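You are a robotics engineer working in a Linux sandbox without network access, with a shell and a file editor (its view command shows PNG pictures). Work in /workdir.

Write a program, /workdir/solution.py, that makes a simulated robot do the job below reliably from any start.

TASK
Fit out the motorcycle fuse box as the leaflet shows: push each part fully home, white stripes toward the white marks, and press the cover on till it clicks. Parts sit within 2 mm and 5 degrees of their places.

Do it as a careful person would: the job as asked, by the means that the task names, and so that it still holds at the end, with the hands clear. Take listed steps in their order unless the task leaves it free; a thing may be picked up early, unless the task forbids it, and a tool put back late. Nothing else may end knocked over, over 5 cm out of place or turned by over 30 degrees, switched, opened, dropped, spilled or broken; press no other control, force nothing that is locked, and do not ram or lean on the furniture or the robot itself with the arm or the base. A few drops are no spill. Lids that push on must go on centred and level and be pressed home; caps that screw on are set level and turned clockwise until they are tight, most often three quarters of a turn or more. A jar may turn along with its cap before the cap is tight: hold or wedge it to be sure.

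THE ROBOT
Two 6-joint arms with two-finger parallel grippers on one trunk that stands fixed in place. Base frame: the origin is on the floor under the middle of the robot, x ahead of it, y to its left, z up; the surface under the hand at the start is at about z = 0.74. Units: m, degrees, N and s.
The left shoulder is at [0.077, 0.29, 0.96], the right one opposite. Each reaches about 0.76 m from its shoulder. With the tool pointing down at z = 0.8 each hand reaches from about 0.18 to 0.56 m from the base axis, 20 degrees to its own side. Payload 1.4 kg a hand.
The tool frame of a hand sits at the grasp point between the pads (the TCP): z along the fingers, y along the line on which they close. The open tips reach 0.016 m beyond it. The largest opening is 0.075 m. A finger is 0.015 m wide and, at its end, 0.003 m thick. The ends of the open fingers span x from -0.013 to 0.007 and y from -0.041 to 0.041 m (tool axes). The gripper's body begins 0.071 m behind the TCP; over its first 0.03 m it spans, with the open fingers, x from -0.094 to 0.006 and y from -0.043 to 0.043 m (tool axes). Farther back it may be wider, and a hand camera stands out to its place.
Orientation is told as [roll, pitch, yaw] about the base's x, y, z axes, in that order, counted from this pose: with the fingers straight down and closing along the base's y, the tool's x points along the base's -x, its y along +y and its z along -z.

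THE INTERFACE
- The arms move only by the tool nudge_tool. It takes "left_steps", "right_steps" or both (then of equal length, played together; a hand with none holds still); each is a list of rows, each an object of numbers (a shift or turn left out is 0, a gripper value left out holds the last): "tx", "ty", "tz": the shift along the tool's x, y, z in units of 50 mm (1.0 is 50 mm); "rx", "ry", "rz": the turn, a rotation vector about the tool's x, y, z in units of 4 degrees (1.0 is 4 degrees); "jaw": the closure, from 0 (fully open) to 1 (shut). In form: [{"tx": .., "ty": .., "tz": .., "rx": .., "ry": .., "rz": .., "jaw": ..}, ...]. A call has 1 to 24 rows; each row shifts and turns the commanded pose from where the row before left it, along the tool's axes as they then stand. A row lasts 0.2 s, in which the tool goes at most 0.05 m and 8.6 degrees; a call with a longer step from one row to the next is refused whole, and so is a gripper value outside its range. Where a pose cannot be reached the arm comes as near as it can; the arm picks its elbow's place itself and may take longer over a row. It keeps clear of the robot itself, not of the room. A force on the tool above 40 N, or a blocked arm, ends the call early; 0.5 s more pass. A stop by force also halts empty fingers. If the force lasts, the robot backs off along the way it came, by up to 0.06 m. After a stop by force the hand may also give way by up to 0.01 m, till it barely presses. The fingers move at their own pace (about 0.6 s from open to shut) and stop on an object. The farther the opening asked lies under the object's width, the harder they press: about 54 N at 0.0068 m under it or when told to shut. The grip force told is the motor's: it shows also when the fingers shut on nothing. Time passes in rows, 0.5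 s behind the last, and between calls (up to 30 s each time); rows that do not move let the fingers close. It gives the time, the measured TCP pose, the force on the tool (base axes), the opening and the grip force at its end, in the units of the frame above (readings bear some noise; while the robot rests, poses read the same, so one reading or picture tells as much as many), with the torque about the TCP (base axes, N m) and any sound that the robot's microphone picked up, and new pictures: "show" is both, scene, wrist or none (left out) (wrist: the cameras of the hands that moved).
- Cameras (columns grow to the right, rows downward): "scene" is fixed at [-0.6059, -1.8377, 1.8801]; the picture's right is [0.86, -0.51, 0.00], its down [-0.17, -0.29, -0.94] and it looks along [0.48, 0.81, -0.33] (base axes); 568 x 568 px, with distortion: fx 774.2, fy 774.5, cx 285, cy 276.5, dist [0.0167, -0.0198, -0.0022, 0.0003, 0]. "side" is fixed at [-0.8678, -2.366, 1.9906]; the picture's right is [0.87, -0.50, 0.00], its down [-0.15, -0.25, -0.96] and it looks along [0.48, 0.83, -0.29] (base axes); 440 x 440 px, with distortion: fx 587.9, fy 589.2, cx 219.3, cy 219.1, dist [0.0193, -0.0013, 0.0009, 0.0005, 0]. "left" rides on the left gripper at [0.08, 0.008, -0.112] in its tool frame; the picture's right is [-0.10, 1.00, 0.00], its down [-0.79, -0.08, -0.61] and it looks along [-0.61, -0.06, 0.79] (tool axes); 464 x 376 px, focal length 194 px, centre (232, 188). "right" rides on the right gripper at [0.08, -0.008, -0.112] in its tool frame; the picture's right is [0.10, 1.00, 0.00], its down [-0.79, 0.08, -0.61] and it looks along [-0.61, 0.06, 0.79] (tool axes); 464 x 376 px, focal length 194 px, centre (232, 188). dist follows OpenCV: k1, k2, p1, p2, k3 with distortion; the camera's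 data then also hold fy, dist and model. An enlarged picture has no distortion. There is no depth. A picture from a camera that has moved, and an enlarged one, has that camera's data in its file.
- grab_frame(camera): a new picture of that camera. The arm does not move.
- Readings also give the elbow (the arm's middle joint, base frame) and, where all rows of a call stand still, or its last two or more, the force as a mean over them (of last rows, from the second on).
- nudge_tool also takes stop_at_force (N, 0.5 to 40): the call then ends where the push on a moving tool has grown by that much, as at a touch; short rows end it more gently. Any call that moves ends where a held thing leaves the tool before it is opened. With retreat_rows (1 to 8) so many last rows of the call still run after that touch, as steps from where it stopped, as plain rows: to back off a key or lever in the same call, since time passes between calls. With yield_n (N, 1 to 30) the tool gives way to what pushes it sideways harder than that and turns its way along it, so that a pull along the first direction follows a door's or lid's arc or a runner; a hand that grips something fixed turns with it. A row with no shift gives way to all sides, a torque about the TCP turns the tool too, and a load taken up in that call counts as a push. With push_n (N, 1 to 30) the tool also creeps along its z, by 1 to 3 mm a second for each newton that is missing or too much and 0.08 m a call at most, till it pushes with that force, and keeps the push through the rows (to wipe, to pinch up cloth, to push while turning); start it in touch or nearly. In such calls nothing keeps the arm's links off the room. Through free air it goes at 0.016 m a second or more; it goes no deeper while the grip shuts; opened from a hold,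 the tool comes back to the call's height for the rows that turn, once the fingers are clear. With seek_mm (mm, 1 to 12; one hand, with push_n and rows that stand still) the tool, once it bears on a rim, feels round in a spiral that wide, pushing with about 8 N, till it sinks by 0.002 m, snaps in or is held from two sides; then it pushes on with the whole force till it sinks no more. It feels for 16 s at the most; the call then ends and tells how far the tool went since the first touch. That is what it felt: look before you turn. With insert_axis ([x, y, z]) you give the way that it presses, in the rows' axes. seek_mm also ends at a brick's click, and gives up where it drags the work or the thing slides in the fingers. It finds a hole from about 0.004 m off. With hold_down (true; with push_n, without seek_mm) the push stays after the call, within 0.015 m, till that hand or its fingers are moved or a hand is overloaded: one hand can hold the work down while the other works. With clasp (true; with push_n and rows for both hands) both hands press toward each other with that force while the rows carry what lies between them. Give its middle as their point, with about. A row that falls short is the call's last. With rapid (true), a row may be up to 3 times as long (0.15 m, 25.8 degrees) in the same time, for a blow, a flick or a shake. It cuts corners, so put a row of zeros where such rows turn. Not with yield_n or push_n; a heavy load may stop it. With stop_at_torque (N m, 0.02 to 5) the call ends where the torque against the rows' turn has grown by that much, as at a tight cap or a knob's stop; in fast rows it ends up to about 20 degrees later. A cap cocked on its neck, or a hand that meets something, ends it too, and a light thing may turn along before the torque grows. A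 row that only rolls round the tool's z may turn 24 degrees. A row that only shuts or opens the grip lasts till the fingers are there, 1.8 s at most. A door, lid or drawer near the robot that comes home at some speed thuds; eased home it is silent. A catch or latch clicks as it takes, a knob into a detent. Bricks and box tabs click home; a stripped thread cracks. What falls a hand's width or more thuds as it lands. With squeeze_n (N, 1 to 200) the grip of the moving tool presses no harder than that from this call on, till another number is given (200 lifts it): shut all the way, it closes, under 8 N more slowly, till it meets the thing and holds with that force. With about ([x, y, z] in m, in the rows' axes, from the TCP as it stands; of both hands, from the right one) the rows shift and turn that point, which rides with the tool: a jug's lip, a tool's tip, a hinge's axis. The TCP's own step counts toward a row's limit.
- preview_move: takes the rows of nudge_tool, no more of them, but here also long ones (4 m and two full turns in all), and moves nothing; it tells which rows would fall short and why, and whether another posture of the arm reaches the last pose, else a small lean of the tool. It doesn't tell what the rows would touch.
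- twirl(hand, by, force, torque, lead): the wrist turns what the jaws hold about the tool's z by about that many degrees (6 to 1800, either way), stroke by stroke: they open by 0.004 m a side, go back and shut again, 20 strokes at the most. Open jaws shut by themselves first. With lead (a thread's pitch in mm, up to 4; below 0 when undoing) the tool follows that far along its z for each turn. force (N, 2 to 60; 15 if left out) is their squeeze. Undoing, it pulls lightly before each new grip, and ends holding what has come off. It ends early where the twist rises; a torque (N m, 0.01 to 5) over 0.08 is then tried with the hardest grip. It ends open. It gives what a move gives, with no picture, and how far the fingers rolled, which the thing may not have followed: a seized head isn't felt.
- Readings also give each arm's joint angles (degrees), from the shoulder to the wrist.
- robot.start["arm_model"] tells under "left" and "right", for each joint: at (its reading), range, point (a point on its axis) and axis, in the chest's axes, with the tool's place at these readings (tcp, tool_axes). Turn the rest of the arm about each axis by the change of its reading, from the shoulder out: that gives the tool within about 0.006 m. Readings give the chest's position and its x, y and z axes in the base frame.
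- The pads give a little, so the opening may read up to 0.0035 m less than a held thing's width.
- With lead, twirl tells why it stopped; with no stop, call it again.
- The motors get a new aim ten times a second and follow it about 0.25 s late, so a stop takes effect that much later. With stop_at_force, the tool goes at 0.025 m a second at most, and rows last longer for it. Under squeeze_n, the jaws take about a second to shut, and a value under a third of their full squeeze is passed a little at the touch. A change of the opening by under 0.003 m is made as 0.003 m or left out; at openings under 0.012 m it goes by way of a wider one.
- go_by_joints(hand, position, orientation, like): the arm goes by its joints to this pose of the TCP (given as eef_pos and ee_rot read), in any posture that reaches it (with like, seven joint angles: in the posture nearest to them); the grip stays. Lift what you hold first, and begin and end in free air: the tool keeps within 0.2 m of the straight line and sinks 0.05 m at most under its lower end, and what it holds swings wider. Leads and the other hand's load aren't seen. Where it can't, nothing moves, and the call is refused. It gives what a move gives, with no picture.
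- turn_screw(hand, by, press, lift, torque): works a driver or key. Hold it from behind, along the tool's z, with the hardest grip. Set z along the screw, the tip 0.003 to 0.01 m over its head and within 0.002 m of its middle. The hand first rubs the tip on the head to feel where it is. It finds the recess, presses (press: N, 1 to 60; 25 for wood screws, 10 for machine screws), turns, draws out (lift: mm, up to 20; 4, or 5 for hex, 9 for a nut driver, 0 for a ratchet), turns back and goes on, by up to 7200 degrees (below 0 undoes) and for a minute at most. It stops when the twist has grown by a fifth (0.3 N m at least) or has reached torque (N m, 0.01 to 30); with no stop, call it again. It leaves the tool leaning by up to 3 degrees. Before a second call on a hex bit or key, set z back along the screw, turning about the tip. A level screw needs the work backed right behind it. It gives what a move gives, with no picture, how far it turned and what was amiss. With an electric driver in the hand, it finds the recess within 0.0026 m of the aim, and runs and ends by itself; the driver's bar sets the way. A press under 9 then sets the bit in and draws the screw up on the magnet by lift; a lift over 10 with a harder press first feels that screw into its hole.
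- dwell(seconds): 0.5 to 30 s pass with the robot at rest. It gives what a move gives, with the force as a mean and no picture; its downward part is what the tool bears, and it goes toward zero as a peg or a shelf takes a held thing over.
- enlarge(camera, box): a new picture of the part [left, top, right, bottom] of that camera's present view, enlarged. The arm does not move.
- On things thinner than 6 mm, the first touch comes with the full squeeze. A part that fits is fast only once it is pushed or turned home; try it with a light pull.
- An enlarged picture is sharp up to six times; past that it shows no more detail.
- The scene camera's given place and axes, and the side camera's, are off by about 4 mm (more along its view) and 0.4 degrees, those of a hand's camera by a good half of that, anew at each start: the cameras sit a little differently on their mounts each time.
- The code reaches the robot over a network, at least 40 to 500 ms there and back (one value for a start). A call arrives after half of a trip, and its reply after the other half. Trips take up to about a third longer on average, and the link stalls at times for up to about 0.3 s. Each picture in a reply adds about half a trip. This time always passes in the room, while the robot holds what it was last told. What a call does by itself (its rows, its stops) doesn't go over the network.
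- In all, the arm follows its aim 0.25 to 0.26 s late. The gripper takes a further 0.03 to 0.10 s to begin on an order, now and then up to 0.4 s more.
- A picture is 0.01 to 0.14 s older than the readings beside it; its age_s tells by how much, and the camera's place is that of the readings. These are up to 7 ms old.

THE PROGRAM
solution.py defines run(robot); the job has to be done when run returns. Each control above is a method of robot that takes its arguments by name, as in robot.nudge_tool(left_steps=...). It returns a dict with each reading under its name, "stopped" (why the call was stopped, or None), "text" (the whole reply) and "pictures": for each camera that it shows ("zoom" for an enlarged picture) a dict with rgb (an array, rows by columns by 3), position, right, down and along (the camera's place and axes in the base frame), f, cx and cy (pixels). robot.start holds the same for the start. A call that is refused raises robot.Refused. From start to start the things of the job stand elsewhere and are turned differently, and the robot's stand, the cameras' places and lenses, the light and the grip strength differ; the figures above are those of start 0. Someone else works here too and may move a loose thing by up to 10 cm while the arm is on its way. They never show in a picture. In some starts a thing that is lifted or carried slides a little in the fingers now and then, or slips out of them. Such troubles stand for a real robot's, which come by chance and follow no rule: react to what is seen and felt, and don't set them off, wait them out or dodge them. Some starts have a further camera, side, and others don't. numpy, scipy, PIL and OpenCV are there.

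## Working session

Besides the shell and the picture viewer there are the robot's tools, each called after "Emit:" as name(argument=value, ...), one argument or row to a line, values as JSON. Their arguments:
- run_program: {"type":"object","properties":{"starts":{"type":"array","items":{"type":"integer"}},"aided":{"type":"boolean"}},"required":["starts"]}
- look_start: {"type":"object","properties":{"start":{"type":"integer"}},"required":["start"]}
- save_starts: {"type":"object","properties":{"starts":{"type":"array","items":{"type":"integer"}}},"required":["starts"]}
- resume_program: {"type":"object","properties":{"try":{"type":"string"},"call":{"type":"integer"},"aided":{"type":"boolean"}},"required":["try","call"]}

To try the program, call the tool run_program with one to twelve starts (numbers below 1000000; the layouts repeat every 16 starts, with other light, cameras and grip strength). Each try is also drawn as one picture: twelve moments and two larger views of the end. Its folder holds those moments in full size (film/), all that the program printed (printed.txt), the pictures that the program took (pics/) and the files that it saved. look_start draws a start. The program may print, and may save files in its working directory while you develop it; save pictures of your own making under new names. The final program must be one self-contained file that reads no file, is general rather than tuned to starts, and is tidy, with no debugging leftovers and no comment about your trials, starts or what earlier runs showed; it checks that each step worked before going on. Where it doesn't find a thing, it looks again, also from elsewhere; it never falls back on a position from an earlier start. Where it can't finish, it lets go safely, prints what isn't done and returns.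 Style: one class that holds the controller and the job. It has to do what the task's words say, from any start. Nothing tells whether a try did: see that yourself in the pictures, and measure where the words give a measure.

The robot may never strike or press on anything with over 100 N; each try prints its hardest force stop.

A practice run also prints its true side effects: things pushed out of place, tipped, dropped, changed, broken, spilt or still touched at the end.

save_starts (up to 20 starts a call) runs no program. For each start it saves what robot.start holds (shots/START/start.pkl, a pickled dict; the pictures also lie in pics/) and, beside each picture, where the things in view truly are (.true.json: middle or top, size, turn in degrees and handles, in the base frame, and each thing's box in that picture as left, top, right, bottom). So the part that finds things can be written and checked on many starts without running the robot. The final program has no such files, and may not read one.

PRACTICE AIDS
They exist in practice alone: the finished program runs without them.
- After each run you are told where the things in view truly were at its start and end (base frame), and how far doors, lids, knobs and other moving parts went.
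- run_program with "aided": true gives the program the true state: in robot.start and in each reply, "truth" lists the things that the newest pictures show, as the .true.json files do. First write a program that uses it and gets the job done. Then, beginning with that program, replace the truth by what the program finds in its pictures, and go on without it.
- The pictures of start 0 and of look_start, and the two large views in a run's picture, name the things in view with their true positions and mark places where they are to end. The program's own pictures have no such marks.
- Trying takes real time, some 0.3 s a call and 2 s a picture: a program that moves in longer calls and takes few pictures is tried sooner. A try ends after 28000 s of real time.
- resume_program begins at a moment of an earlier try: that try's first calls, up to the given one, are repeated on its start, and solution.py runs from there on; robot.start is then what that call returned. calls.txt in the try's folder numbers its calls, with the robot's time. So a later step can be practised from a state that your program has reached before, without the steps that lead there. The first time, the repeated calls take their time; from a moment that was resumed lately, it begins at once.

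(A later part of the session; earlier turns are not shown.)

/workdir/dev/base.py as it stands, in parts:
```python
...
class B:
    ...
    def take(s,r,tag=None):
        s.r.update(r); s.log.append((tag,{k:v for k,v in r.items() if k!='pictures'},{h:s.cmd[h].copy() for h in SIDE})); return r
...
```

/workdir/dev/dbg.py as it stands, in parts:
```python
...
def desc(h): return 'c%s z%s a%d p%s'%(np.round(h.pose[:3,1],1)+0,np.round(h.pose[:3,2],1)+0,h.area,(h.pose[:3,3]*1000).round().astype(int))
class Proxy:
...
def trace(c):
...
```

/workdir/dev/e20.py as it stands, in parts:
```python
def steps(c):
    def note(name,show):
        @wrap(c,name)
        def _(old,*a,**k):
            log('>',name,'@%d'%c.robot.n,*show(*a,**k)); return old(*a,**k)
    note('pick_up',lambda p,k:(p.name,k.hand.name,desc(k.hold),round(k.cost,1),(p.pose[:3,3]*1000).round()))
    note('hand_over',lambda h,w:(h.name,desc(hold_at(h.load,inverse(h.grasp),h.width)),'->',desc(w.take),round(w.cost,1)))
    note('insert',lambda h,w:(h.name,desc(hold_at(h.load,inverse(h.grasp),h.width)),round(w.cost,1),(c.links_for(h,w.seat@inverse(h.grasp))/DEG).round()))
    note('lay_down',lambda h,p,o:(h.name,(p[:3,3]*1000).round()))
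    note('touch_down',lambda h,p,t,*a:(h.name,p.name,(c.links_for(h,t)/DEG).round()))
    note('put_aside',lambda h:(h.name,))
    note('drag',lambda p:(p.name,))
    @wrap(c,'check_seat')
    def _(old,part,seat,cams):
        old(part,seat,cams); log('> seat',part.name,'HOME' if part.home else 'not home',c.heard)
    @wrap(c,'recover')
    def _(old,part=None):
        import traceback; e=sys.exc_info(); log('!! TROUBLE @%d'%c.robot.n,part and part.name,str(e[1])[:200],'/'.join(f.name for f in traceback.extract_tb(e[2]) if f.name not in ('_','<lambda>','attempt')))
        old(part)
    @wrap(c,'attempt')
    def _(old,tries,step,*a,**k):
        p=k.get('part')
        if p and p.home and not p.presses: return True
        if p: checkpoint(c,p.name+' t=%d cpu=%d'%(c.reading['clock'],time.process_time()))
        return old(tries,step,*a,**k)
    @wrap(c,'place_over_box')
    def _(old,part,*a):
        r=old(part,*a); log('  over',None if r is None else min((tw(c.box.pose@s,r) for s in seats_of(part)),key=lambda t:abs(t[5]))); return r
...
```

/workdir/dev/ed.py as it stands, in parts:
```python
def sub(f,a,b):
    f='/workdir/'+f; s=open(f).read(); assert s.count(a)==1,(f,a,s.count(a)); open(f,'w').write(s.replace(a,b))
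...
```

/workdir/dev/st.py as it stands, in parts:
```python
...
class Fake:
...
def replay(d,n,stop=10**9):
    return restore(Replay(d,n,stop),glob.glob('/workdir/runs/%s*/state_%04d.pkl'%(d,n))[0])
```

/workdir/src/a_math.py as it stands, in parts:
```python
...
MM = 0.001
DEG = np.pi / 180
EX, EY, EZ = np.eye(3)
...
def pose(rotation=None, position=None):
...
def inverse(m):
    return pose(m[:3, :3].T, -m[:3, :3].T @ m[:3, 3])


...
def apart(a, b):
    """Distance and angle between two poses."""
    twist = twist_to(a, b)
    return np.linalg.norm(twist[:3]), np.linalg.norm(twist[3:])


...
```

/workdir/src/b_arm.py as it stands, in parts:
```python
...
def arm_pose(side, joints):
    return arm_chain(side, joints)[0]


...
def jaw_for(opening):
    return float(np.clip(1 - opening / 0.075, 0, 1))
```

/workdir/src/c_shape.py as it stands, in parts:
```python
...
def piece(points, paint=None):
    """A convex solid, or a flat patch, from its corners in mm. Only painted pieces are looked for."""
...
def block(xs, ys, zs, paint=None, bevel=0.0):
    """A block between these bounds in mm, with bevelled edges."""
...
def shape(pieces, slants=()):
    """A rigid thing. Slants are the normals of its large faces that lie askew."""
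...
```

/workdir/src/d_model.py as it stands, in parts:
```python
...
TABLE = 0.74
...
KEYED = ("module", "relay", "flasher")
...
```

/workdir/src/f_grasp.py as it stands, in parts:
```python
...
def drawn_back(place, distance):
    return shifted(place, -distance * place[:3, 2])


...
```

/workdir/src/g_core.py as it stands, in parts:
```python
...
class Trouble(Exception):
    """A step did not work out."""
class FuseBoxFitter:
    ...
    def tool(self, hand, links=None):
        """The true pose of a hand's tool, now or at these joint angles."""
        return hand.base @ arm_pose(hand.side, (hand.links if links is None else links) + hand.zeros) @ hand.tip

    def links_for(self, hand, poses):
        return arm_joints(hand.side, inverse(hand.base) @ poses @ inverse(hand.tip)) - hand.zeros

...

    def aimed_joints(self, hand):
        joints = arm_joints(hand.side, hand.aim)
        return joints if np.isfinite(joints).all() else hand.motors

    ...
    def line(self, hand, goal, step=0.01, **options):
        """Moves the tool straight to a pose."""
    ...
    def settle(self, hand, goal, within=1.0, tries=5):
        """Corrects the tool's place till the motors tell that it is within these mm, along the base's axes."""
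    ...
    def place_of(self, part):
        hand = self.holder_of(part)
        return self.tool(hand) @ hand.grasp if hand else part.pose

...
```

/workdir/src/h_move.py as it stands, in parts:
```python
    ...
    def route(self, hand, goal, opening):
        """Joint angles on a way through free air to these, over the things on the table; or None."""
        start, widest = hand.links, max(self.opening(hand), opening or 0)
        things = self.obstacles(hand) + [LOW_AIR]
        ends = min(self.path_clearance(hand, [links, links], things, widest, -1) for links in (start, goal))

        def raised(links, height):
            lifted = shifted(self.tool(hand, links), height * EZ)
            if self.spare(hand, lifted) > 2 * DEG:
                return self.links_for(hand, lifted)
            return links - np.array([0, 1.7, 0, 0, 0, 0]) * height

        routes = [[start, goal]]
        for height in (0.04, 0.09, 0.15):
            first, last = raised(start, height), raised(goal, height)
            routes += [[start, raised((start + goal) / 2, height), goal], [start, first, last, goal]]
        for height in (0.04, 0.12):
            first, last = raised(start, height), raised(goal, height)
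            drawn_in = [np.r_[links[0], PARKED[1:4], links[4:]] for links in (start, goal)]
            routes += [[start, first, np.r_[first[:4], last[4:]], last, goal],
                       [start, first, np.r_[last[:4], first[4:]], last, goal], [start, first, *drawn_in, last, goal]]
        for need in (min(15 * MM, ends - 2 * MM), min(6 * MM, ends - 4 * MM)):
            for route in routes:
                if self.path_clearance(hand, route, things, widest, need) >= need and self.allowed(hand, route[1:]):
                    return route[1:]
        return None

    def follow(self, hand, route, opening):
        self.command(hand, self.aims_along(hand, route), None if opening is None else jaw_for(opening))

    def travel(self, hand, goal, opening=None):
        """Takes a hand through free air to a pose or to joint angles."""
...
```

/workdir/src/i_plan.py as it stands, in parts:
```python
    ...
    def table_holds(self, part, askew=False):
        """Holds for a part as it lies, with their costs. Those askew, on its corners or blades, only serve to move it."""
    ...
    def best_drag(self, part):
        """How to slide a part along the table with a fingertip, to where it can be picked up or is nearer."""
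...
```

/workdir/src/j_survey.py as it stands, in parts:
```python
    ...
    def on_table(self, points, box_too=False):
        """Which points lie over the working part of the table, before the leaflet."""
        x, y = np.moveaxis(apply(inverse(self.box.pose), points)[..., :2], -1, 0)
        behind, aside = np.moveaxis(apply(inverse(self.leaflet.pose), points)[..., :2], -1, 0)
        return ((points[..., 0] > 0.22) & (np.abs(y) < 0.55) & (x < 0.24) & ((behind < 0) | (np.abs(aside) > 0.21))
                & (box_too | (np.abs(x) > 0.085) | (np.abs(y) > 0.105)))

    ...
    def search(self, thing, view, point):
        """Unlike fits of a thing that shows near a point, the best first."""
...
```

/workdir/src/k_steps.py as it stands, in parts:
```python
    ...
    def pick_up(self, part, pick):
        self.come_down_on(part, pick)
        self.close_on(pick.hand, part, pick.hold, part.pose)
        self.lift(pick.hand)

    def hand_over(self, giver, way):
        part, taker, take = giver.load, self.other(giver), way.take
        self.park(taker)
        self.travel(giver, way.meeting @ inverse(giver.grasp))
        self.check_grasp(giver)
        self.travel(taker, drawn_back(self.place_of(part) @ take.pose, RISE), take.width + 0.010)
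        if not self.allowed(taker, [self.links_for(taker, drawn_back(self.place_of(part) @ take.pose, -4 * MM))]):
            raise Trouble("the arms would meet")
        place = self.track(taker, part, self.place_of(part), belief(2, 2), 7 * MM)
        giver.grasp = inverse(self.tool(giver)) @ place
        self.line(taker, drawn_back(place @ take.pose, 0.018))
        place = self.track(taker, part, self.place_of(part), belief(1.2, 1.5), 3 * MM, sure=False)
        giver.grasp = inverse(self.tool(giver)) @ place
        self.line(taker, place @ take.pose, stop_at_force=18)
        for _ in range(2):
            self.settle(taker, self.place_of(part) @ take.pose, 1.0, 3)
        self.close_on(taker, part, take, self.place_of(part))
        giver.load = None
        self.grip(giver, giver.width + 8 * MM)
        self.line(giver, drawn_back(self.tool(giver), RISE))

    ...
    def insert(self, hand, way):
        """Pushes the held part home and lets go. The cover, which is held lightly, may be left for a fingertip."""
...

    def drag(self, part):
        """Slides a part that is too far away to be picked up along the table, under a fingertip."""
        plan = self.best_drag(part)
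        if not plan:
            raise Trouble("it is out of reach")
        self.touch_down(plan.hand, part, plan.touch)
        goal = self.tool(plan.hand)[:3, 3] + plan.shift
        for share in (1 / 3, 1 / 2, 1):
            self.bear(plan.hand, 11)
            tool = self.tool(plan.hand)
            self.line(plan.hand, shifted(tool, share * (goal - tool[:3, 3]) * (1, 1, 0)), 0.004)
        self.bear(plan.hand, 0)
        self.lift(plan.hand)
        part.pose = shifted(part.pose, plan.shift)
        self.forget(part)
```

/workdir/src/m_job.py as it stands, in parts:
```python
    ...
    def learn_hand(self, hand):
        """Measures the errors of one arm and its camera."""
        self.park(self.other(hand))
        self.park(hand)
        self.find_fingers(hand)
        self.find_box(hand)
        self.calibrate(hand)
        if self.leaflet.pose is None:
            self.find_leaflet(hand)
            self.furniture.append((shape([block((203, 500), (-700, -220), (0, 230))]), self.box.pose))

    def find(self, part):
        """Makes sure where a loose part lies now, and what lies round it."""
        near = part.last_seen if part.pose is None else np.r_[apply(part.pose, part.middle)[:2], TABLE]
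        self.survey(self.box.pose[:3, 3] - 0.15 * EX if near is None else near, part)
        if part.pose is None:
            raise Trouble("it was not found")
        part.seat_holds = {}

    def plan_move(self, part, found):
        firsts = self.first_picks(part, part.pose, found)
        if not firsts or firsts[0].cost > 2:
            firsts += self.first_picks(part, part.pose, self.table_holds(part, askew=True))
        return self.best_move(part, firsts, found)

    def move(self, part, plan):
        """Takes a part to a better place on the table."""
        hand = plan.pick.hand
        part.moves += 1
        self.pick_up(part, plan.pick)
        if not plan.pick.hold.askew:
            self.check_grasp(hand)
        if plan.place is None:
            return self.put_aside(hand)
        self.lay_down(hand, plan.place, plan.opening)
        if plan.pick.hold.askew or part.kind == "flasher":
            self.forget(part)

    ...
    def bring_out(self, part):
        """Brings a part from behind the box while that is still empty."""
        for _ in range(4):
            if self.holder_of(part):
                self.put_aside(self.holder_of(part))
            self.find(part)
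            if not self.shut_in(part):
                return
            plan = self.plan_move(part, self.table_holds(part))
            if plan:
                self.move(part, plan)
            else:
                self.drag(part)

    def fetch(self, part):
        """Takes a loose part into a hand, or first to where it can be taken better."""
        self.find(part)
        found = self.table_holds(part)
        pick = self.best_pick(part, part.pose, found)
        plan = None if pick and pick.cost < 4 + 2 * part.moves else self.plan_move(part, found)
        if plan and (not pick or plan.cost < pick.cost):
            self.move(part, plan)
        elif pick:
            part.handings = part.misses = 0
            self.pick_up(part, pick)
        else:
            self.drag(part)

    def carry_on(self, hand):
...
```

View /workdir/dev/out/a.png

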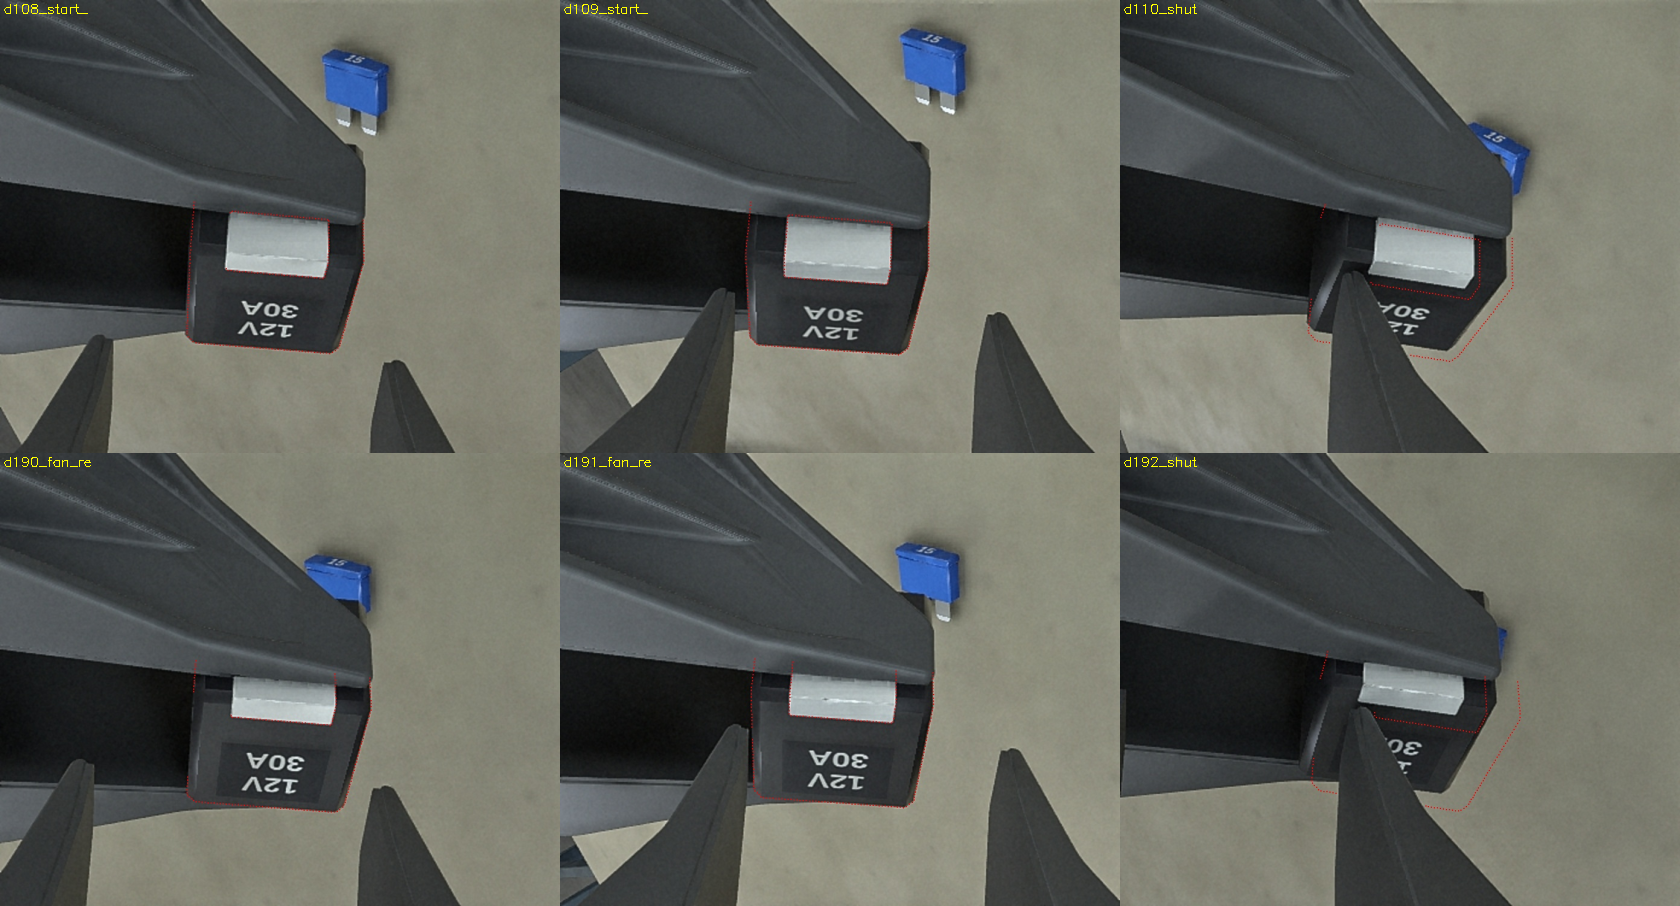

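```bash
cd /workdir; cat > dev/t56.py <<'E'
import glob,re,collections
rows=[]
for f in sorted(glob.glob('/workdir/runs/03[2-6]*/trace.txt')):
    L=[l.rstrip() for l in open(f) if l[0] in '>!']
    for i,l in enumerate(L):
        if l.startswith('> pick_up') and i+1<len(L):
            m=re.search(r'@\d+ (.*) (left|right) (c.*) a(\d+) p\[.*?\] ([\d.]+) \[(.*)\]',l); nx=L[i+1]
            mv='lay_down' in nx or 'put_aside' in nx or '/move/' in nx
            if mv and float(m[5])>2.2: rows.append((float(m[5]),f.split('/')[-2][4:],m[1],m[3],m[4],m[6],nx[:90] if nx[0]=='!' else nx[:11]))
        if l.startswith('> drag'): print(f.split('/')[-2],l,'|',*[x[:100] for x in L[i+1:i+4]],sep=' ')
for r in sorted(rows): print(*r)
E
python3 dev/t56.py | cut -c1-260 | tail -90
```

```text
033_start100 > drag @145 ignition module | !! TROUBLE @145 ignition module it is out of reach bring_out/drag > drag @151 ignition module !! TROUBLE @151 ignition module it is out of reach bring_out/drag
033_start100 > drag @151 ignition module | !! TROUBLE @151 ignition module it is out of reach bring_out/drag > drag @157 ignition module !! TROUBLE @157 ignition module it is out of reach bring_out/drag
033_start100 > drag @157 ignition module | !! TROUBLE @157 ignition module it is out of reach bring_out/drag > drag @164 ignition module !! TROUBLE @164 ignition module it is out of reach bring_out/drag
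033_start100 > drag @164 ignition module | !! TROUBLE @164 ignition module it is out of reach bring_out/drag > pick_up @169 flasher left c[0 0 -1] z[-0.4 0.9 0] a176 p[  9 -16  12] 1.1 [713 153 752] > lay_down @183 left [336 41 755]
033_start100 > drag @236 blue fuse | > touch_down @236 left blue fuse [-9 74 -42 20 1 89] > drag @269 ignition module !! TROUBLE @269 ignition module it is out of reach fit/fetch/drag
033_start100 > drag @269 ignition module | !! TROUBLE @269 ignition module it is out of reach fit/fetch/drag > drag @275 ignition module !! TROUBLE @275 ignition module it is out of reach fit/fetch/drag
033_start100 > drag @275 ignition module | !! TROUBLE @275 ignition module it is out of reach fit/fetch/drag > drag @281 ignition module !! TROUBLE @281 ignition module it is out of reach fit/fetch/drag
033_start100 > drag @281 ignition module | !! TROUBLE @281 ignition module it is out of reach fit/fetch/drag > drag @287 ignition module !! TROUBLE @287 ignition module it is out of reach fit/fetch/drag
033_start100 > drag @287 ignition module | !! TROUBLE @287 ignition module it is out of reach fit/fetch/drag > drag @293 ignition module !! TROUBLE @293 ignition module it is out of reach fit/fetch/drag
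033_start100 > drag @293 ignition module | !! TROUBLE @293 ignition module it is out of reach fit/fetch/drag > drag @299 ignition module !! TROUBLE @299 ignition module it is out of reach fit/fetch/drag
033_start100 > drag @299 ignition module | !! TROUBLE @299 ignition module it is out of reach fit/fetch/drag > drag @306 ignition module !! TROUBLE @306 ignition module it is out of reach fit/fetch/drag
033_start100 > drag @306 ignition module | !! TROUBLE @306 ignition module it is out of reach fit/fetch/drag > drag @312 ignition module !! TROUBLE @312 ignition module it is out of reach fit/fetch/drag
033_start100 > drag @312 ignition module | !! TROUBLE @312 ignition module it is out of reach fit/fetch/drag > pick_up @317 diode left c[0 1 0] z[1 0 0] a44 p[-17   0   3] 3.6 [457 314 745] > hand_over @328 left c[0 1 0] z[1 0 0] a46 p[-17   1   4] -> c[0 -1 0
033_start102 > drag @263 fan relay | !! TROUBLE @263 fan relay it is out of reach bring_out/drag > drag @297 fan relay > touch_down @297 right fan relay [4 77 -43 7 5 -92]
033_start102 > drag @297 fan relay | > touch_down @297 right fan relay [4 77 -43 7 5 -92] > pick_up @326 fan relay right c[0.3 0 0.9] z[0.7 0.6 -0.3] a36 p[-26 -17  18] 3.2 [746 -232 756] !! TROUBLE @339 fan relay stopped in row 8 (right hand): the held thing 
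033_start103 > drag @202 purple fuse | !! TROUBLE @202 purple fuse it is out of reach bring_out/drag > pick_up @208 purple fuse left c[0 0 1] z[-0.7 -0.7 0] a19 p[11 14  3] 2.5 [700 66 743] > lay_down @221 left [298 -62 743]
033_start106 > drag @213 purple fuse | > touch_down @213 left purple fuse [-7 76 -42 8 1 -90] > drag @238 purple fuse > touch_down @238 left purple fuse [-7 78 -45 10 1 -89]
033_start106 > drag @238 purple fuse | > touch_down @238 left purple fuse [-7 78 -45 10 1 -89] > drag @262 purple fuse > touch_down @262 left purple fuse [-7 74 -38 6 1 -89]
033_start106 > drag @262 purple fuse | > touch_down @262 left purple fuse [-7 74 -38 6 1 -89] > drag @286 purple fuse > touch_down @286 left purple fuse [-7 76 -43 15 1 -89]
033_start106 > drag @286 purple fuse | > touch_down @286 left purple fuse [-7 76 -43 15 1 -89] > pick_up @308 ignition module right c[0 -1 0] z[-1 0 0] a467 p[ 4  0 17] 0.1 [320 -524 752] > lay_down @323 right [289 -161 752]
033_start107 > drag @219 blue fuse | > touch_down @219 left blue fuse [-12 71 -40 28 2 -95] > pick_up @263 diode right c[0 0.5 -0.9] z[0.6 0.7 0.4] a138 p[-9 -6  3] 1.8 [694 -82 746] > lay_down @274 right [328 146 746]
033_start109 > drag @222 lights relay | > touch_down @222 right lights relay [15 81 -48 -1 -1 93] > pick_up @246 lights relay right c[1 0 0] z[0 0.7 -0.7] a265 p[  0 -12  15] 0.7 [684 -59 754] > lay_down @260 right [394 -233 754]
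033_start98 > drag @224 yellow fuse | > touch_down @224 left yellow fuse [-7 74 -41 23 0 -90] > pick_up @247 yellow fuse left c[0.6 0 0.8] z[0.5 0.7 -0.5] a18 p[ -6 -14  10] 2.6 [688 203 742] !! TROUBLE @252 yellow fuse the part is not where it was bring_out/m
033_start98 > drag @1172 yellow fuse | > touch_down @1172 left yellow fuse [-13 72 -39 28 0 91] > pick_up @1196 yellow fuse left c[0.8 0 0.6] z[0.4 0.7 -0.5] a18 p[ -5 -14  11] 2.5 [691 217 742] > lay_down @1208 left [358 -2 743]
036_start115 > drag @272 red fuse | > touch_down @272 left red fuse [-14 74 -40 14 -3 -85] > drag @295 red fuse > touch_down @295 left red fuse [-16 71 -37 17 -1 -86]
036_start115 > drag @295 red fuse | > touch_down @295 left red fuse [-16 71 -37 17 -1 -86] > drag @320 red fuse > touch_down @320 left red fuse [-25 71 -42 30 0 92]
036_start115 > drag @320 red fuse | > touch_down @320 left red fuse [-25 71 -42 30 0 92] > pick_up @346 ignition module right c[0 -1 0] z[-1 0 0] a471 p[ 4  0 17] 0.1 [430 -311 753] > lay_down @363 right [344 112 752]
036_start115 > drag @1529 purple fuse | !! TROUBLE @1529 purple fuse it is out of reach fit/fetch/drag > pick_up @1537 purple fuse left c[-1 0 0] z[0 -1 0] a29 p[ 0 14  1] 3.0 [354 23 742] > hand_over @1553 left c[-1 0 0] z[0 -1 0] a43 p[ 2 13  2] -> c[0 1 0] 
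036_start122 > drag @284 purple fuse | > touch_down @284 left purple fuse [-7 76 -41 8 1 -89] > drag @318 purple fuse > touch_down @318 left purple fuse [-7 78 -45 10 1 -89]
036_start122 > drag @318 purple fuse | > touch_down @318 left purple fuse [-7 78 -45 10 1 -89] > drag @344 purple fuse > touch_down @344 left purple fuse [-8 78 -43 3 2 -90]
036_start122 > drag @344 purple fuse | > touch_down @344 left purple fuse [-8 78 -43 3 2 -90] > drag @371 purple fuse > touch_down @371 left purple fuse [-6 71 -42 34 0 -89]
036_start122 > drag @371 purple fuse | > touch_down @371 left purple fuse [-6 71 -42 34 0 -89] > pick_up @392 ignition module right c[0 -1 0] z[-1 0 0] a467 p[ 4  0 17] 0.1 [317 -524 752] > lay_down @405 right [289 -161 752]
036_start123 > drag @147 orange fuse | > touch_down @147 left orange fuse [-14 68 -36 31 -1 90] > pick_up @175 orange fuse left c[0.6 0 0.8] z[-0.1 1 0] a45 p[ -1 -14   5] 1.4 [610 164 742] > lay_down @189 left [363 119 743]
036_start124 > drag @609 fan relay | !! TROUBLE @609 fan relay it is out of reach fit/fetch/drag > drag @656 fan relay !! TROUBLE @656 fan relay it is out of reach fit/fetch/drag
036_start124 > drag @656 fan relay | !! TROUBLE @656 fan relay it is out of reach fit/fetch/drag > drag @714 fan relay !! TROUBLE @714 fan relay it is out of reach fit/fetch/drag
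036_start124 > drag @714 fan relay | !! TROUBLE @714 fan relay it is out of reach fit/fetch/drag !! TROUBLE @819 fan relay it was not found fit/fetch/find > drag @829 fan relay
036_start124 > drag @829 fan relay | !! TROUBLE @829 fan relay it is out of reach fit/fetch/drag > drag @885 fan relay !! TROUBLE @885 fan relay it is out of reach fit/fetch/drag
036_start124 > drag @885 fan relay | !! TROUBLE @885 fan relay it is out of reach fit/fetch/drag > drag @959 fan relay !! TROUBLE @959 fan relay it is out of reach fit/fetch/drag
036_start124 > drag @959 fan relay | !! TROUBLE @959 fan relay it is out of reach fit/fetch/drag > pick_up @966 flasher left c[-1 -0.2 0] z[-0.2 0.9 0.3] a79 p[  3 -20  -1] 2.3 [487 52 755] > hand_over @979 left c[-1 -0.2 0] z[-0.2 0.9 0.4] a104 p[  4 -18  -1]
036_start124 > drag @1668 fan relay | !! TROUBLE @1668 fan relay it is out of reach fit/fetch/drag > drag @1714 fan relay !! TROUBLE @1714 fan relay it is out of reach fit/fetch/drag
036_start124 > drag @1714 fan relay | !! TROUBLE @1714 fan relay it is out of reach fit/fetch/drag > drag @1798 fan relay !! TROUBLE @1798 fan relay it is out of reach fit/fetch/drag
036_start124 > drag @1798 fan relay | !! TROUBLE @1798 fan relay it is out of reach fit/fetch/drag > drag @1849 fan relay !! TROUBLE @1849 fan relay it is out of reach fit/fetch/drag
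036_start124 > drag @1849 fan relay | !! TROUBLE @1849 fan relay it is out of reach fit/fetch/drag > pick_up @1851 cover right c[1 0 0] z[0 -0.1 -1] a236 p[ 0  0 16] 0.6 [320 -126 747] > insert @1863 right c[1 0 0] z[0 -0.1 -1] a325 p[-1 -1 13] 1.3 [29 67 -47 
036_start125 > drag @216 lights relay | > touch_down @216 right lights relay [15 81 -48 -1 -1 93] > pick_up @241 lights relay right c[1 0 0] z[0 0.7 -0.7] a424 p[ 0 -3 19] 0.7 [692 -57 755] > lay_down @257 right [396 -234 754]
036_start127 > drag @164 orange fuse | > touch_down @164 left orange fuse [-10 68 -38 41 0 -93] > pick_up @188 ignition module right c[0 0 -1] z[-0.7 -0.7 0] a289 p[ 5 25 16] 1.2 [711 -201 752] > lay_down @201 right [364 -164 752]
2.3 start107 blue fuse c[1 0 0.2] z[0.1 0.7 -0.7] 18 696 96 742 > lay_down 
2.3 start111 fan relay c[-1 0 -0.2] z[-0.1 0.6 0.8] 56 751 -305 754 > lay_down 
2.3 start111 orange fuse c[-1 0 0.2] z[0.1 0.8 0.6] 17 623 149 743 > lay_down 
2.3 start115 purple fuse c[0 0 1] z[0.8 0.6 0] 20 705 24 742 > lay_down 
2.3 start126 fan relay c[-0.3 0 0.9] z[0.8 0.6 0.3] 310 673 -17 753 > lay_down 
2.4 start100 cover c[-1 0 0] z[0 -0.4 -0.9] 167 450 -161 746 > put_aside
2.4 start103 purple fuse c[0.2 0 -1] z[0.8 -0.6 0.1] 18 693 60 743 !! TROUBLE @195 purple fuse stopped in row 1 (left hand): the held thing left the tool; th
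2.4 start116 blue fuse c[-0.9 0 -0.3] z[-0.3 0.6 0.7] 18 733 244 741 > lay_down 
2.4 start98 orange fuse c[-0.3 0 -0.9] z[-0.4 -0.9 0.1] 37 635 350 741 > lay_down 
2.5 start103 purple fuse c[0 0 1] z[-0.7 -0.7 0] 19 700 66 743 > lay_down 
2.5 start111 cover c[-1 0 0] z[0 -0.4 -0.9] 209 362 3 747 > put_aside
2.5 start111 cover c[-1 0 0] z[0 -0.4 -0.9] 209 384 -8 742 > put_aside
2.5 start98 yellow fuse c[0.8 0 0.6] z[0.4 0.7 -0.5] 18 691 217 742 > lay_down 
2.6 start100 purple fuse c[-0.2 0 -1] z[0.8 -0.6 -0.2] 20 718 61 742 > lay_down 
2.6 start114 yellow fuse c[0.9 0 0.3] z[0.3 0.7 -0.7] 18 709 181 742 > lay_down 
2.6 start116 purple fuse c[-0.2 0 -1] z[0.8 -0.6 -0.1] 19 719 63 742 > lay_down 
2.6 start119 purple fuse c[0.3 0 -0.9] z[0.7 -0.6 0.3] 18 698 59 742 > lay_down 
2.6 start121 orange fuse c[-0.6 0 -0.8] z[0.3 0.9 -0.2] 18 653 158 740 > lay_down 
2.6 start125 purple fuse c[0.9 0 -0.3] z[0.3 -0.7 0.7] 17 670 -31 741 > lay_down 
2.6 start98 yellow fuse c[0.6 0 0.8] z[0.5 0.7 -0.5] 18 688 203 742 !! TROUBLE @252 yellow fuse the part is not where it was bring_out/move/pick_up/come_down_
2.6 start99 purple fuse c[-0.2 0 1] z[0.8 0.6 0.1] 19 703 25 744 > lay_down 
2.7 start102 fan relay c[0.8 0 0.6] z[0.5 0.6 -0.6] 92 743 -295 756 !! TROUBLE @256 fan relay the fingers missed the part bring_out/move/pick_up/close_on
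2.7 start111 blue fuse c[-0.5 0 -0.9] z[-0.7 0.6 0.4] 18 685 195 742 > lay_down 
2.7 start99 red fuse c[0.3 0 0.9] z[0.7 0.6 -0.3] 19 716 68 743 > lay_down 
2.8 start105 orange fuse c[0.6 0 -0.8] z[-0.3 -0.9 -0.2] 19 650 157 740 !! TROUBLE @211 orange fuse the part is not where it was bring_out/move/pick_up/come_down_
2.9 start109 purple fuse c[-1 0 0] z[0 0.8 0.7] 15 669 -24 742 > lay_down 
2.9 start109 purple fuse c[1 0 0] z[0 -0.7 0.7] 16 670 -27 742 !! TROUBLE @189 purple fuse the part is not where it was bring_out/move/pick_up/come_down_
3.1 start123 diode c[0 -1 0] z[-0.9 0 -0.5] 89 294 32 746 > put_aside
3.1 start98 yellow fuse c[-0.8 0 0.6] z[-0.5 -0.7 -0.6] 18 689 201 744 !! TROUBLE @276 yellow fuse the part is not where it was bring_out/move/pick_up/come_down_
3.2 start102 fan relay c[0.3 0 0.9] z[0.7 0.6 -0.3] 36 746 -232 756 !! TROUBLE @339 fan relay stopped in row 8 (right hand): the held thing left the tool; the
3.5 start98 yellow fuse c[-0.9 0 0.3] z[-0.2 -0.7 -0.7] 17 687 199 741 !! TROUBLE @264 yellow fuse the part is not where it was bring_out/move/pick_up/come_down_
3.7 start120 diode c[0 1 0.2] z[-0.7 0.1 -0.7] 23 717 -78 747 > lay_down 
3.7 start98 yellow fuse c[0.5 0 0.9] z[0.6 0.7 -0.4] 18 689 204 742 !! TROUBLE @288 yellow fuse the part is not where it was bring_out/move/pick_up/come_down_
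3.8 start127 cover c[-1 0 0] z[0 -0.4 -0.9] 208 380 -13 746 > put_aside
3.9 start124 fan relay c[-1 0 0.2] z[0.1 0.6 0.8] 29 757 -287 756 !! TROUBLE @501 fan relay the fingers missed the part fit/fetch/move/pick_up/close_on
4.3 start102 fan relay c[0.6 0 0.8] z[0.6 0.6 -0.5] 55 748 -235 755 !! TROUBLE @662 fan relay stopped in row 7 (right hand): the force on the tool passed its 
```

```bash
cd /workdir; cp -r src dev/src_036; cat > dev/p1.py <<'E'
import sys; sys.path.insert(0,'dev')
from ed import *
sub('src/g_core.py','''    def aimed_joints(self, hand):
''','''    def mend_aim(self, hand, doubt=0.0):
        """A stop leaves the commanded pose uncertain. In free air it lies just beyond the motors, within this doubt."""
        aim = arm_pose(hand.side, hand.motors + hand.wound)
        distance, angle = apart(hand.aim, aim)
        if distance + 0.3 * angle > doubt:
            hand.aim = aim

    def aimed_joints(self, hand):
''')
sub('src/h_move.py','''        start, widest = hand.links, max(''','''        self.mend_aim(hand, 12 * MM)
        start, widest = hand.links, max(''')
sub('src/h_move.py','''None if opening is None else jaw_for(opening))
''','''None if opening is None else jaw_for(opening))
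        self.mend_aim(hand)
''')
sub('src/k_steps.py','''        giver.grasp = inverse(self.tool(giver)) @ place
        self.line(taker, place @ take.pose, stop_at_force=18)
        for _ in range(2):
            self.settle(taker, self.place_of(part) @ take.pose, 1.0, 3)
''','''        giver.grasp = inverse(self.tool(giver)) @ place
        self.settle(taker, drawn_back(place @ take.pose, 0.014), 1.3, 4)
        self.line(taker, place @ take.pose, 0.004, stop_at_force=18)
        for _ in range(2):
            self.settle(taker, self.place_of(part) @ take.pose, 1.0, 3)
        if (inverse(self.tool(taker)) @ self.place_of(part) @ take.pose)[2, 3] > 3.5 * MM:
            raise Trouble("the fingers came up against the part")
''')
sub('src/k_steps.py','''    def drag(self, part):
        """Slides a part that is too far away to be picked up along the table, under a fingertip."""
        plan = self.best_drag(part)
        if not plan:
            raise Trouble("it is out of reach")
''','''    def drag(self, part, plan):
        """Slides a part that is too far away to be picked up along the table, under a fingertip."""
''')
sub('src/m_job.py','''        """Takes a part to a better place on the table."""
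        hand = plan.pick.hand
        part.moves += 1
''','''        """Takes a part to a better place on the table: by this plan, or under a fingertip if its hold is poor."""
        poor = not plan or (part.kind in KEYED and plan.pick.cost > 2.5 + 0.4 * part.moves)
        slide = poor and self.best_drag(part)
        if not (plan or slide):
            raise Trouble("it is out of reach")
        part.moves += 1
        if slide:
            return self.drag(part, slide)
        hand = plan.pick.hand
''')
sub('src/m_job.py','''            plan = self.plan_move(part, self.table_holds(part))
            if plan:
                self.move(part, plan)
            else:
                self.drag(part)
''','''            self.move(part, self.plan_move(part, self.table_holds(part)))
''')
sub('src/m_job.py','''        if plan and (not pick or plan.cost < pick.cost):
            self.move(part, plan)
        elif pick:
            part.handings = part.misses = 0
            self.pick_up(part, pick)
        else:
            self.drag(part)
''','''        if not pick or (plan and plan.cost < pick.cost):
            self.move(part, plan)
        else:
            part.handings = part.misses = 0
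            self.pick_up(part, pick)
''')
sub('src/m_job.py','''(shape([block((203, 500), (-700, -220), (0, 230))]), self.box.pose)''','''(CLUTTER, self.box.pose)''')
sub('src/j_survey.py','(x < 0.24)','(x < 0.29)')
sub('dev/e20.py',"note('drag',lambda p:(p.name,))","note('drag',lambda p,k:(p.name,(p.pose[:3,3]*1000).round(),(k.shift*1000).round()))")
E
python3 dev/p1.py; sed -n 80,113p src/d_model.py; cat dev/t53.py; cat dev/ed.py
```

```text
              block((43, 58), (-140, -100), (0, 20)), block((52, 80), (-151, -128), (0, 20)),
              block((75, 150), (-154, -137), (0, 20)), block((147, 181), (-164, -132), (0, 22)),
              *(block(around(x, 11), around(y, 11), (0, 7)) for x in (-78, 84) for y in (-115, 115))]
    for _, kind, _, x, y in LEAFLET:
        if kind in sizes:
            xs, ys = around(x, sizes[kind][0]), around(y, sizes[kind][1])
            pieces += [block(xs, ys, level, "light"), block(xs, ys, (22, SOCKET_TOP - 0.05))]
        wide, thick = (7.2, 2.6) if kind == "fuse" else (8.3, 2.8)
        pieces += [block(around(x + dx, wide if along else thick), around(y + dy, thick if along else wide),
                         level, "slot") for dx, dy, along in BLADES.get(kind, ())]
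    return shape(pieces)


LOW_AIR = shape([block((100, 1300), (-900, 900), (-100, 25))]), pose(None, TABLE * EZ)


@functools.lru_cache(maxsize=None)
def hand_shape(side, opening):
    """A gripper in its tool frame, at an opening in mm. Its first two solids are the fingertips."""
    inner = opening / 2
    sections = [[(6.9, 0, 14.8), (-3.9, 0, 14.8), (7, 2.8, 15.8), (-2.9, 2.8, 15.8), (-16.6, 0, 0),
                 (7, 0, -13.5), (7.5, 7.8, -13.5), (-25, 0, -13.5), (-22, 4, -13.5)],
                [(7, 0, -13), (7.5, 7.8, -13), (-27, 0, -13), (-27, 7.8, -13),
                 (7, 0, -31.4), (7.5, 15, -31.4), (-42.5, 0, -31.4), (-42.5, 15, -31.4)],
                [(7, 0, -31), (7.5, 15, -31), (-42.5, 0, -31), (-42.5, 15, -31),
                 (7, 0, -58), (7.5, 25, -58), (-90, 0, -58), (-90, 25, -58)]]
    fingers = [piece([(x, way * (inner + y), z) for x, y, z in section], None if k else "black")
               for k, section in enumerate(sections) for way in (1, -1)]
    wide = max(43, inner + 26)
    camera = apply(pose(turn(-38 * DEG * EY), (87, 8 * side, -121.5)), block(*[(-12, 12)] * 3).points / MM)
    body = [block((-95, 8), (-wide, wide), (-85, -56)), block((-74, -14), (-30, 30), (-200, -85), bevel=14),
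            piece(camera), block((-20, 80), (-14, 14), (-135, -112))]
    return shape(fingers + body, [(-0.79, 0, 0.62), (0.62, 0, 0.79), (-0.5, 0, 0.87),
                                  (0, 0.98, 0.17), (0, -0.98, 0.17)])
exec(open('/workdir/dev/st.py').read())
import re
run='036_start124'; n=int(re.findall(r'## call (\d+) fan relay',open('/workdir/runs/%s/trace.txt'%run).read())[-1])
c=load(run,n); p=c.parts[4]; print(c.box.pose[:3,3],p.pose,p.last_seen)
if p.pose is None:
    c0=replay(run,n); p=c0.parts[4]; c0.find(p); c=c0
print(apply(inverse(c.box.pose),p.pose[:3,3])*1000, 'leaflet',tw(c.box.pose,c.leaflet.pose))
top=np.r_[apply(p.pose,p.middle)[:2],apply(p.pose,p.body)[:,2].max()]
print(len(c.fingertip_poses(p,top)), room(p.shape,p.pose,c.furniture[2:]).min())
c.furniture.pop(); t=c.fingertip_poses(p,top); print(len(t),[(c.links_for(h,x)/DEG).round() for h,x in t]); print(c.best_drag(p))
for ask in (False,True): print([(f.cost,desc(f.hold)) for f in c.first_picks(p,p.pose,c.table_holds(p,ask))])
def sub(f,a,b):
    f='/workdir/'+f; s=open(f).read(); assert s.count(a)==1,(f,a,s.count(a)); open(f,'w').write(s.replace(a,b))
def between(f,a,b,new):
    f='/workdir/'+f; s=open(f).read(); i=s.index(a); j=s.index(b,i) if b else len(s); open(f,'w').write(s[:i]+new+s[j:])
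```

```bash
cd /workdir; cat > dev/p2.py <<'E'
import sys; sys.path.insert(0,'dev')
from ed import *
sub('src/d_model.py','''pose(None, TABLE * EZ)


@functools''','''pose(None, TABLE * EZ)

# The back right corner of the bench, from the box. Tall things stand there, so the hands stay out of it.
CLUTTER = shape([piece([(x, y, z) for x, y in ((200, -304), (228, -460), (290, -560), (430, -560), (430, -262))
                        for z in (0, 230)])], [(-0.18, 0.98, 0), (-0.98, -0.18, 0)])


@functools''')
E
python3 dev/p2.py; cat > dev/t57.py <<'E'
exec(open('/workdir/dev/st.py').read())
import re
run='036_start124'; T=re.findall(r'## call (\d+) fan relay',open('/workdir/runs/%s/trace.txt'%run).read())
for n in map(int,(T[0],T[-1])):
    c=replay(run,n); p=c.parts[4]
    if p.pose is None: c.find(p)
    c.robot=Proxy(Fake()); c.furniture[2]=(CLUTTER,c.box.pose); p.seat_holds={}
    d=c.best_drag(p); pl=c.plan_move(p,c.table_holds(p))
    print(p.pose[:3,3]*1000, d and (d.cost,d.shift*1000,c.links_for(d.hand,d.touch)/DEG), pl and (pl.cost,pl.pick.cost,desc(pl.pick.hold)))
E
OMP_NUM_THREADS=1 python3 dev/t57.py; for s in 115 119 125; do echo == $s; grep -n 'TROUBLE' runs/036_start$s/trace.txt | cut -c1-200; done
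```

```text
[699.96 -313.75 754.69] (np.float64(9.395869492519477), array([-43.3, 25, 0]), array([3.1, 70.56, -43.25, 30.17, -0.14, -85.96])) (np.float64(2.200094201469281), np.float64(0.6394551313577197), 'c[-1 0 0] z[0 0.7 0.7] a423 p[ 0 -3  7]')
== 115
430:!! TROUBLE @1012 green fuse stopped in row 19 (left hand): the arm was blocked (arm near the other arm); the commanded pose is now the measured one fit/carry_on/insert/watch/go_to_first/follow/com
509:!! TROUBLE @1149 blue fuse it does not go down fit/carry_on/insert
661:!! TROUBLE @1456 yellow fuse it does not go down fit/carry_on/insert
712:!! TROUBLE @1529 purple fuse it is out of reach fit/fetch/drag
791:!! TROUBLE @1663 cover it does not go down fit/carry_on/insert
834:!! TROUBLE @1752 cover stopped in row 3 (right hand): the force on the tool passed its limit at 59 N (the readings are from after the stop); the commanded pose is now the measured one fit/carry_on
== 119
93:!! TROUBLE @307 diode the fingers missed the part fit/carry_on/hand_over/close_on
102:!! TROUBLE @327 diode the fingers missed the part fit/carry_on/hand_over/close_on
111:!! TROUBLE @346 diode the fingers missed the part fit/carry_on/hand_over/close_on
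134:!! TROUBLE @387 diode out of reach fit/carry_on/insert/enter/aim_over/settle/line
192:!! TROUBLE @492 diode it does not go down fit/carry_on/insert
217:!! TROUBLE @527 diode it does not go down fit/carry_on/insert
241:!! TROUBLE @561 diode it does not go down fit/carry_on/insert
396:!! TROUBLE @826 fan relay the part is not where it was fit/fetch/pick_up/come_down_on/track
== 125
225:!! TROUBLE @517 fan relay the part is not where it was fit/fetch/pick_up/come_down_on/track
273:!! TROUBLE @605 flasher it lies turned in the fingers fit/carry_on/check_grasp
632:!! TROUBLE @1237 cover it does not go down fit/carry_on/insert
693:!! TROUBLE @1339 cover it does not go down fit/carry_on/insertTraceback (most recent call last):
  File "/workdir/dev/t57.py", line 6, in <module>
    if p.pose is None: c.find(p)
                       ~~~~~~^^^
  File "<string>", line 2045, in find
  File "<string>", line 1636, in survey
  File "<string>", line 1507, in overlook
  File "<string>", line 1158, in go_to_first
  File "<string>", line 1113, in follow
  File "<string>", line 888, in command
  File "<string>", line 826, in call
  File "<string>", line 56, in g
  File "<string>", line 21, in g
Stop: (1627, 'nudge_tool')
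```

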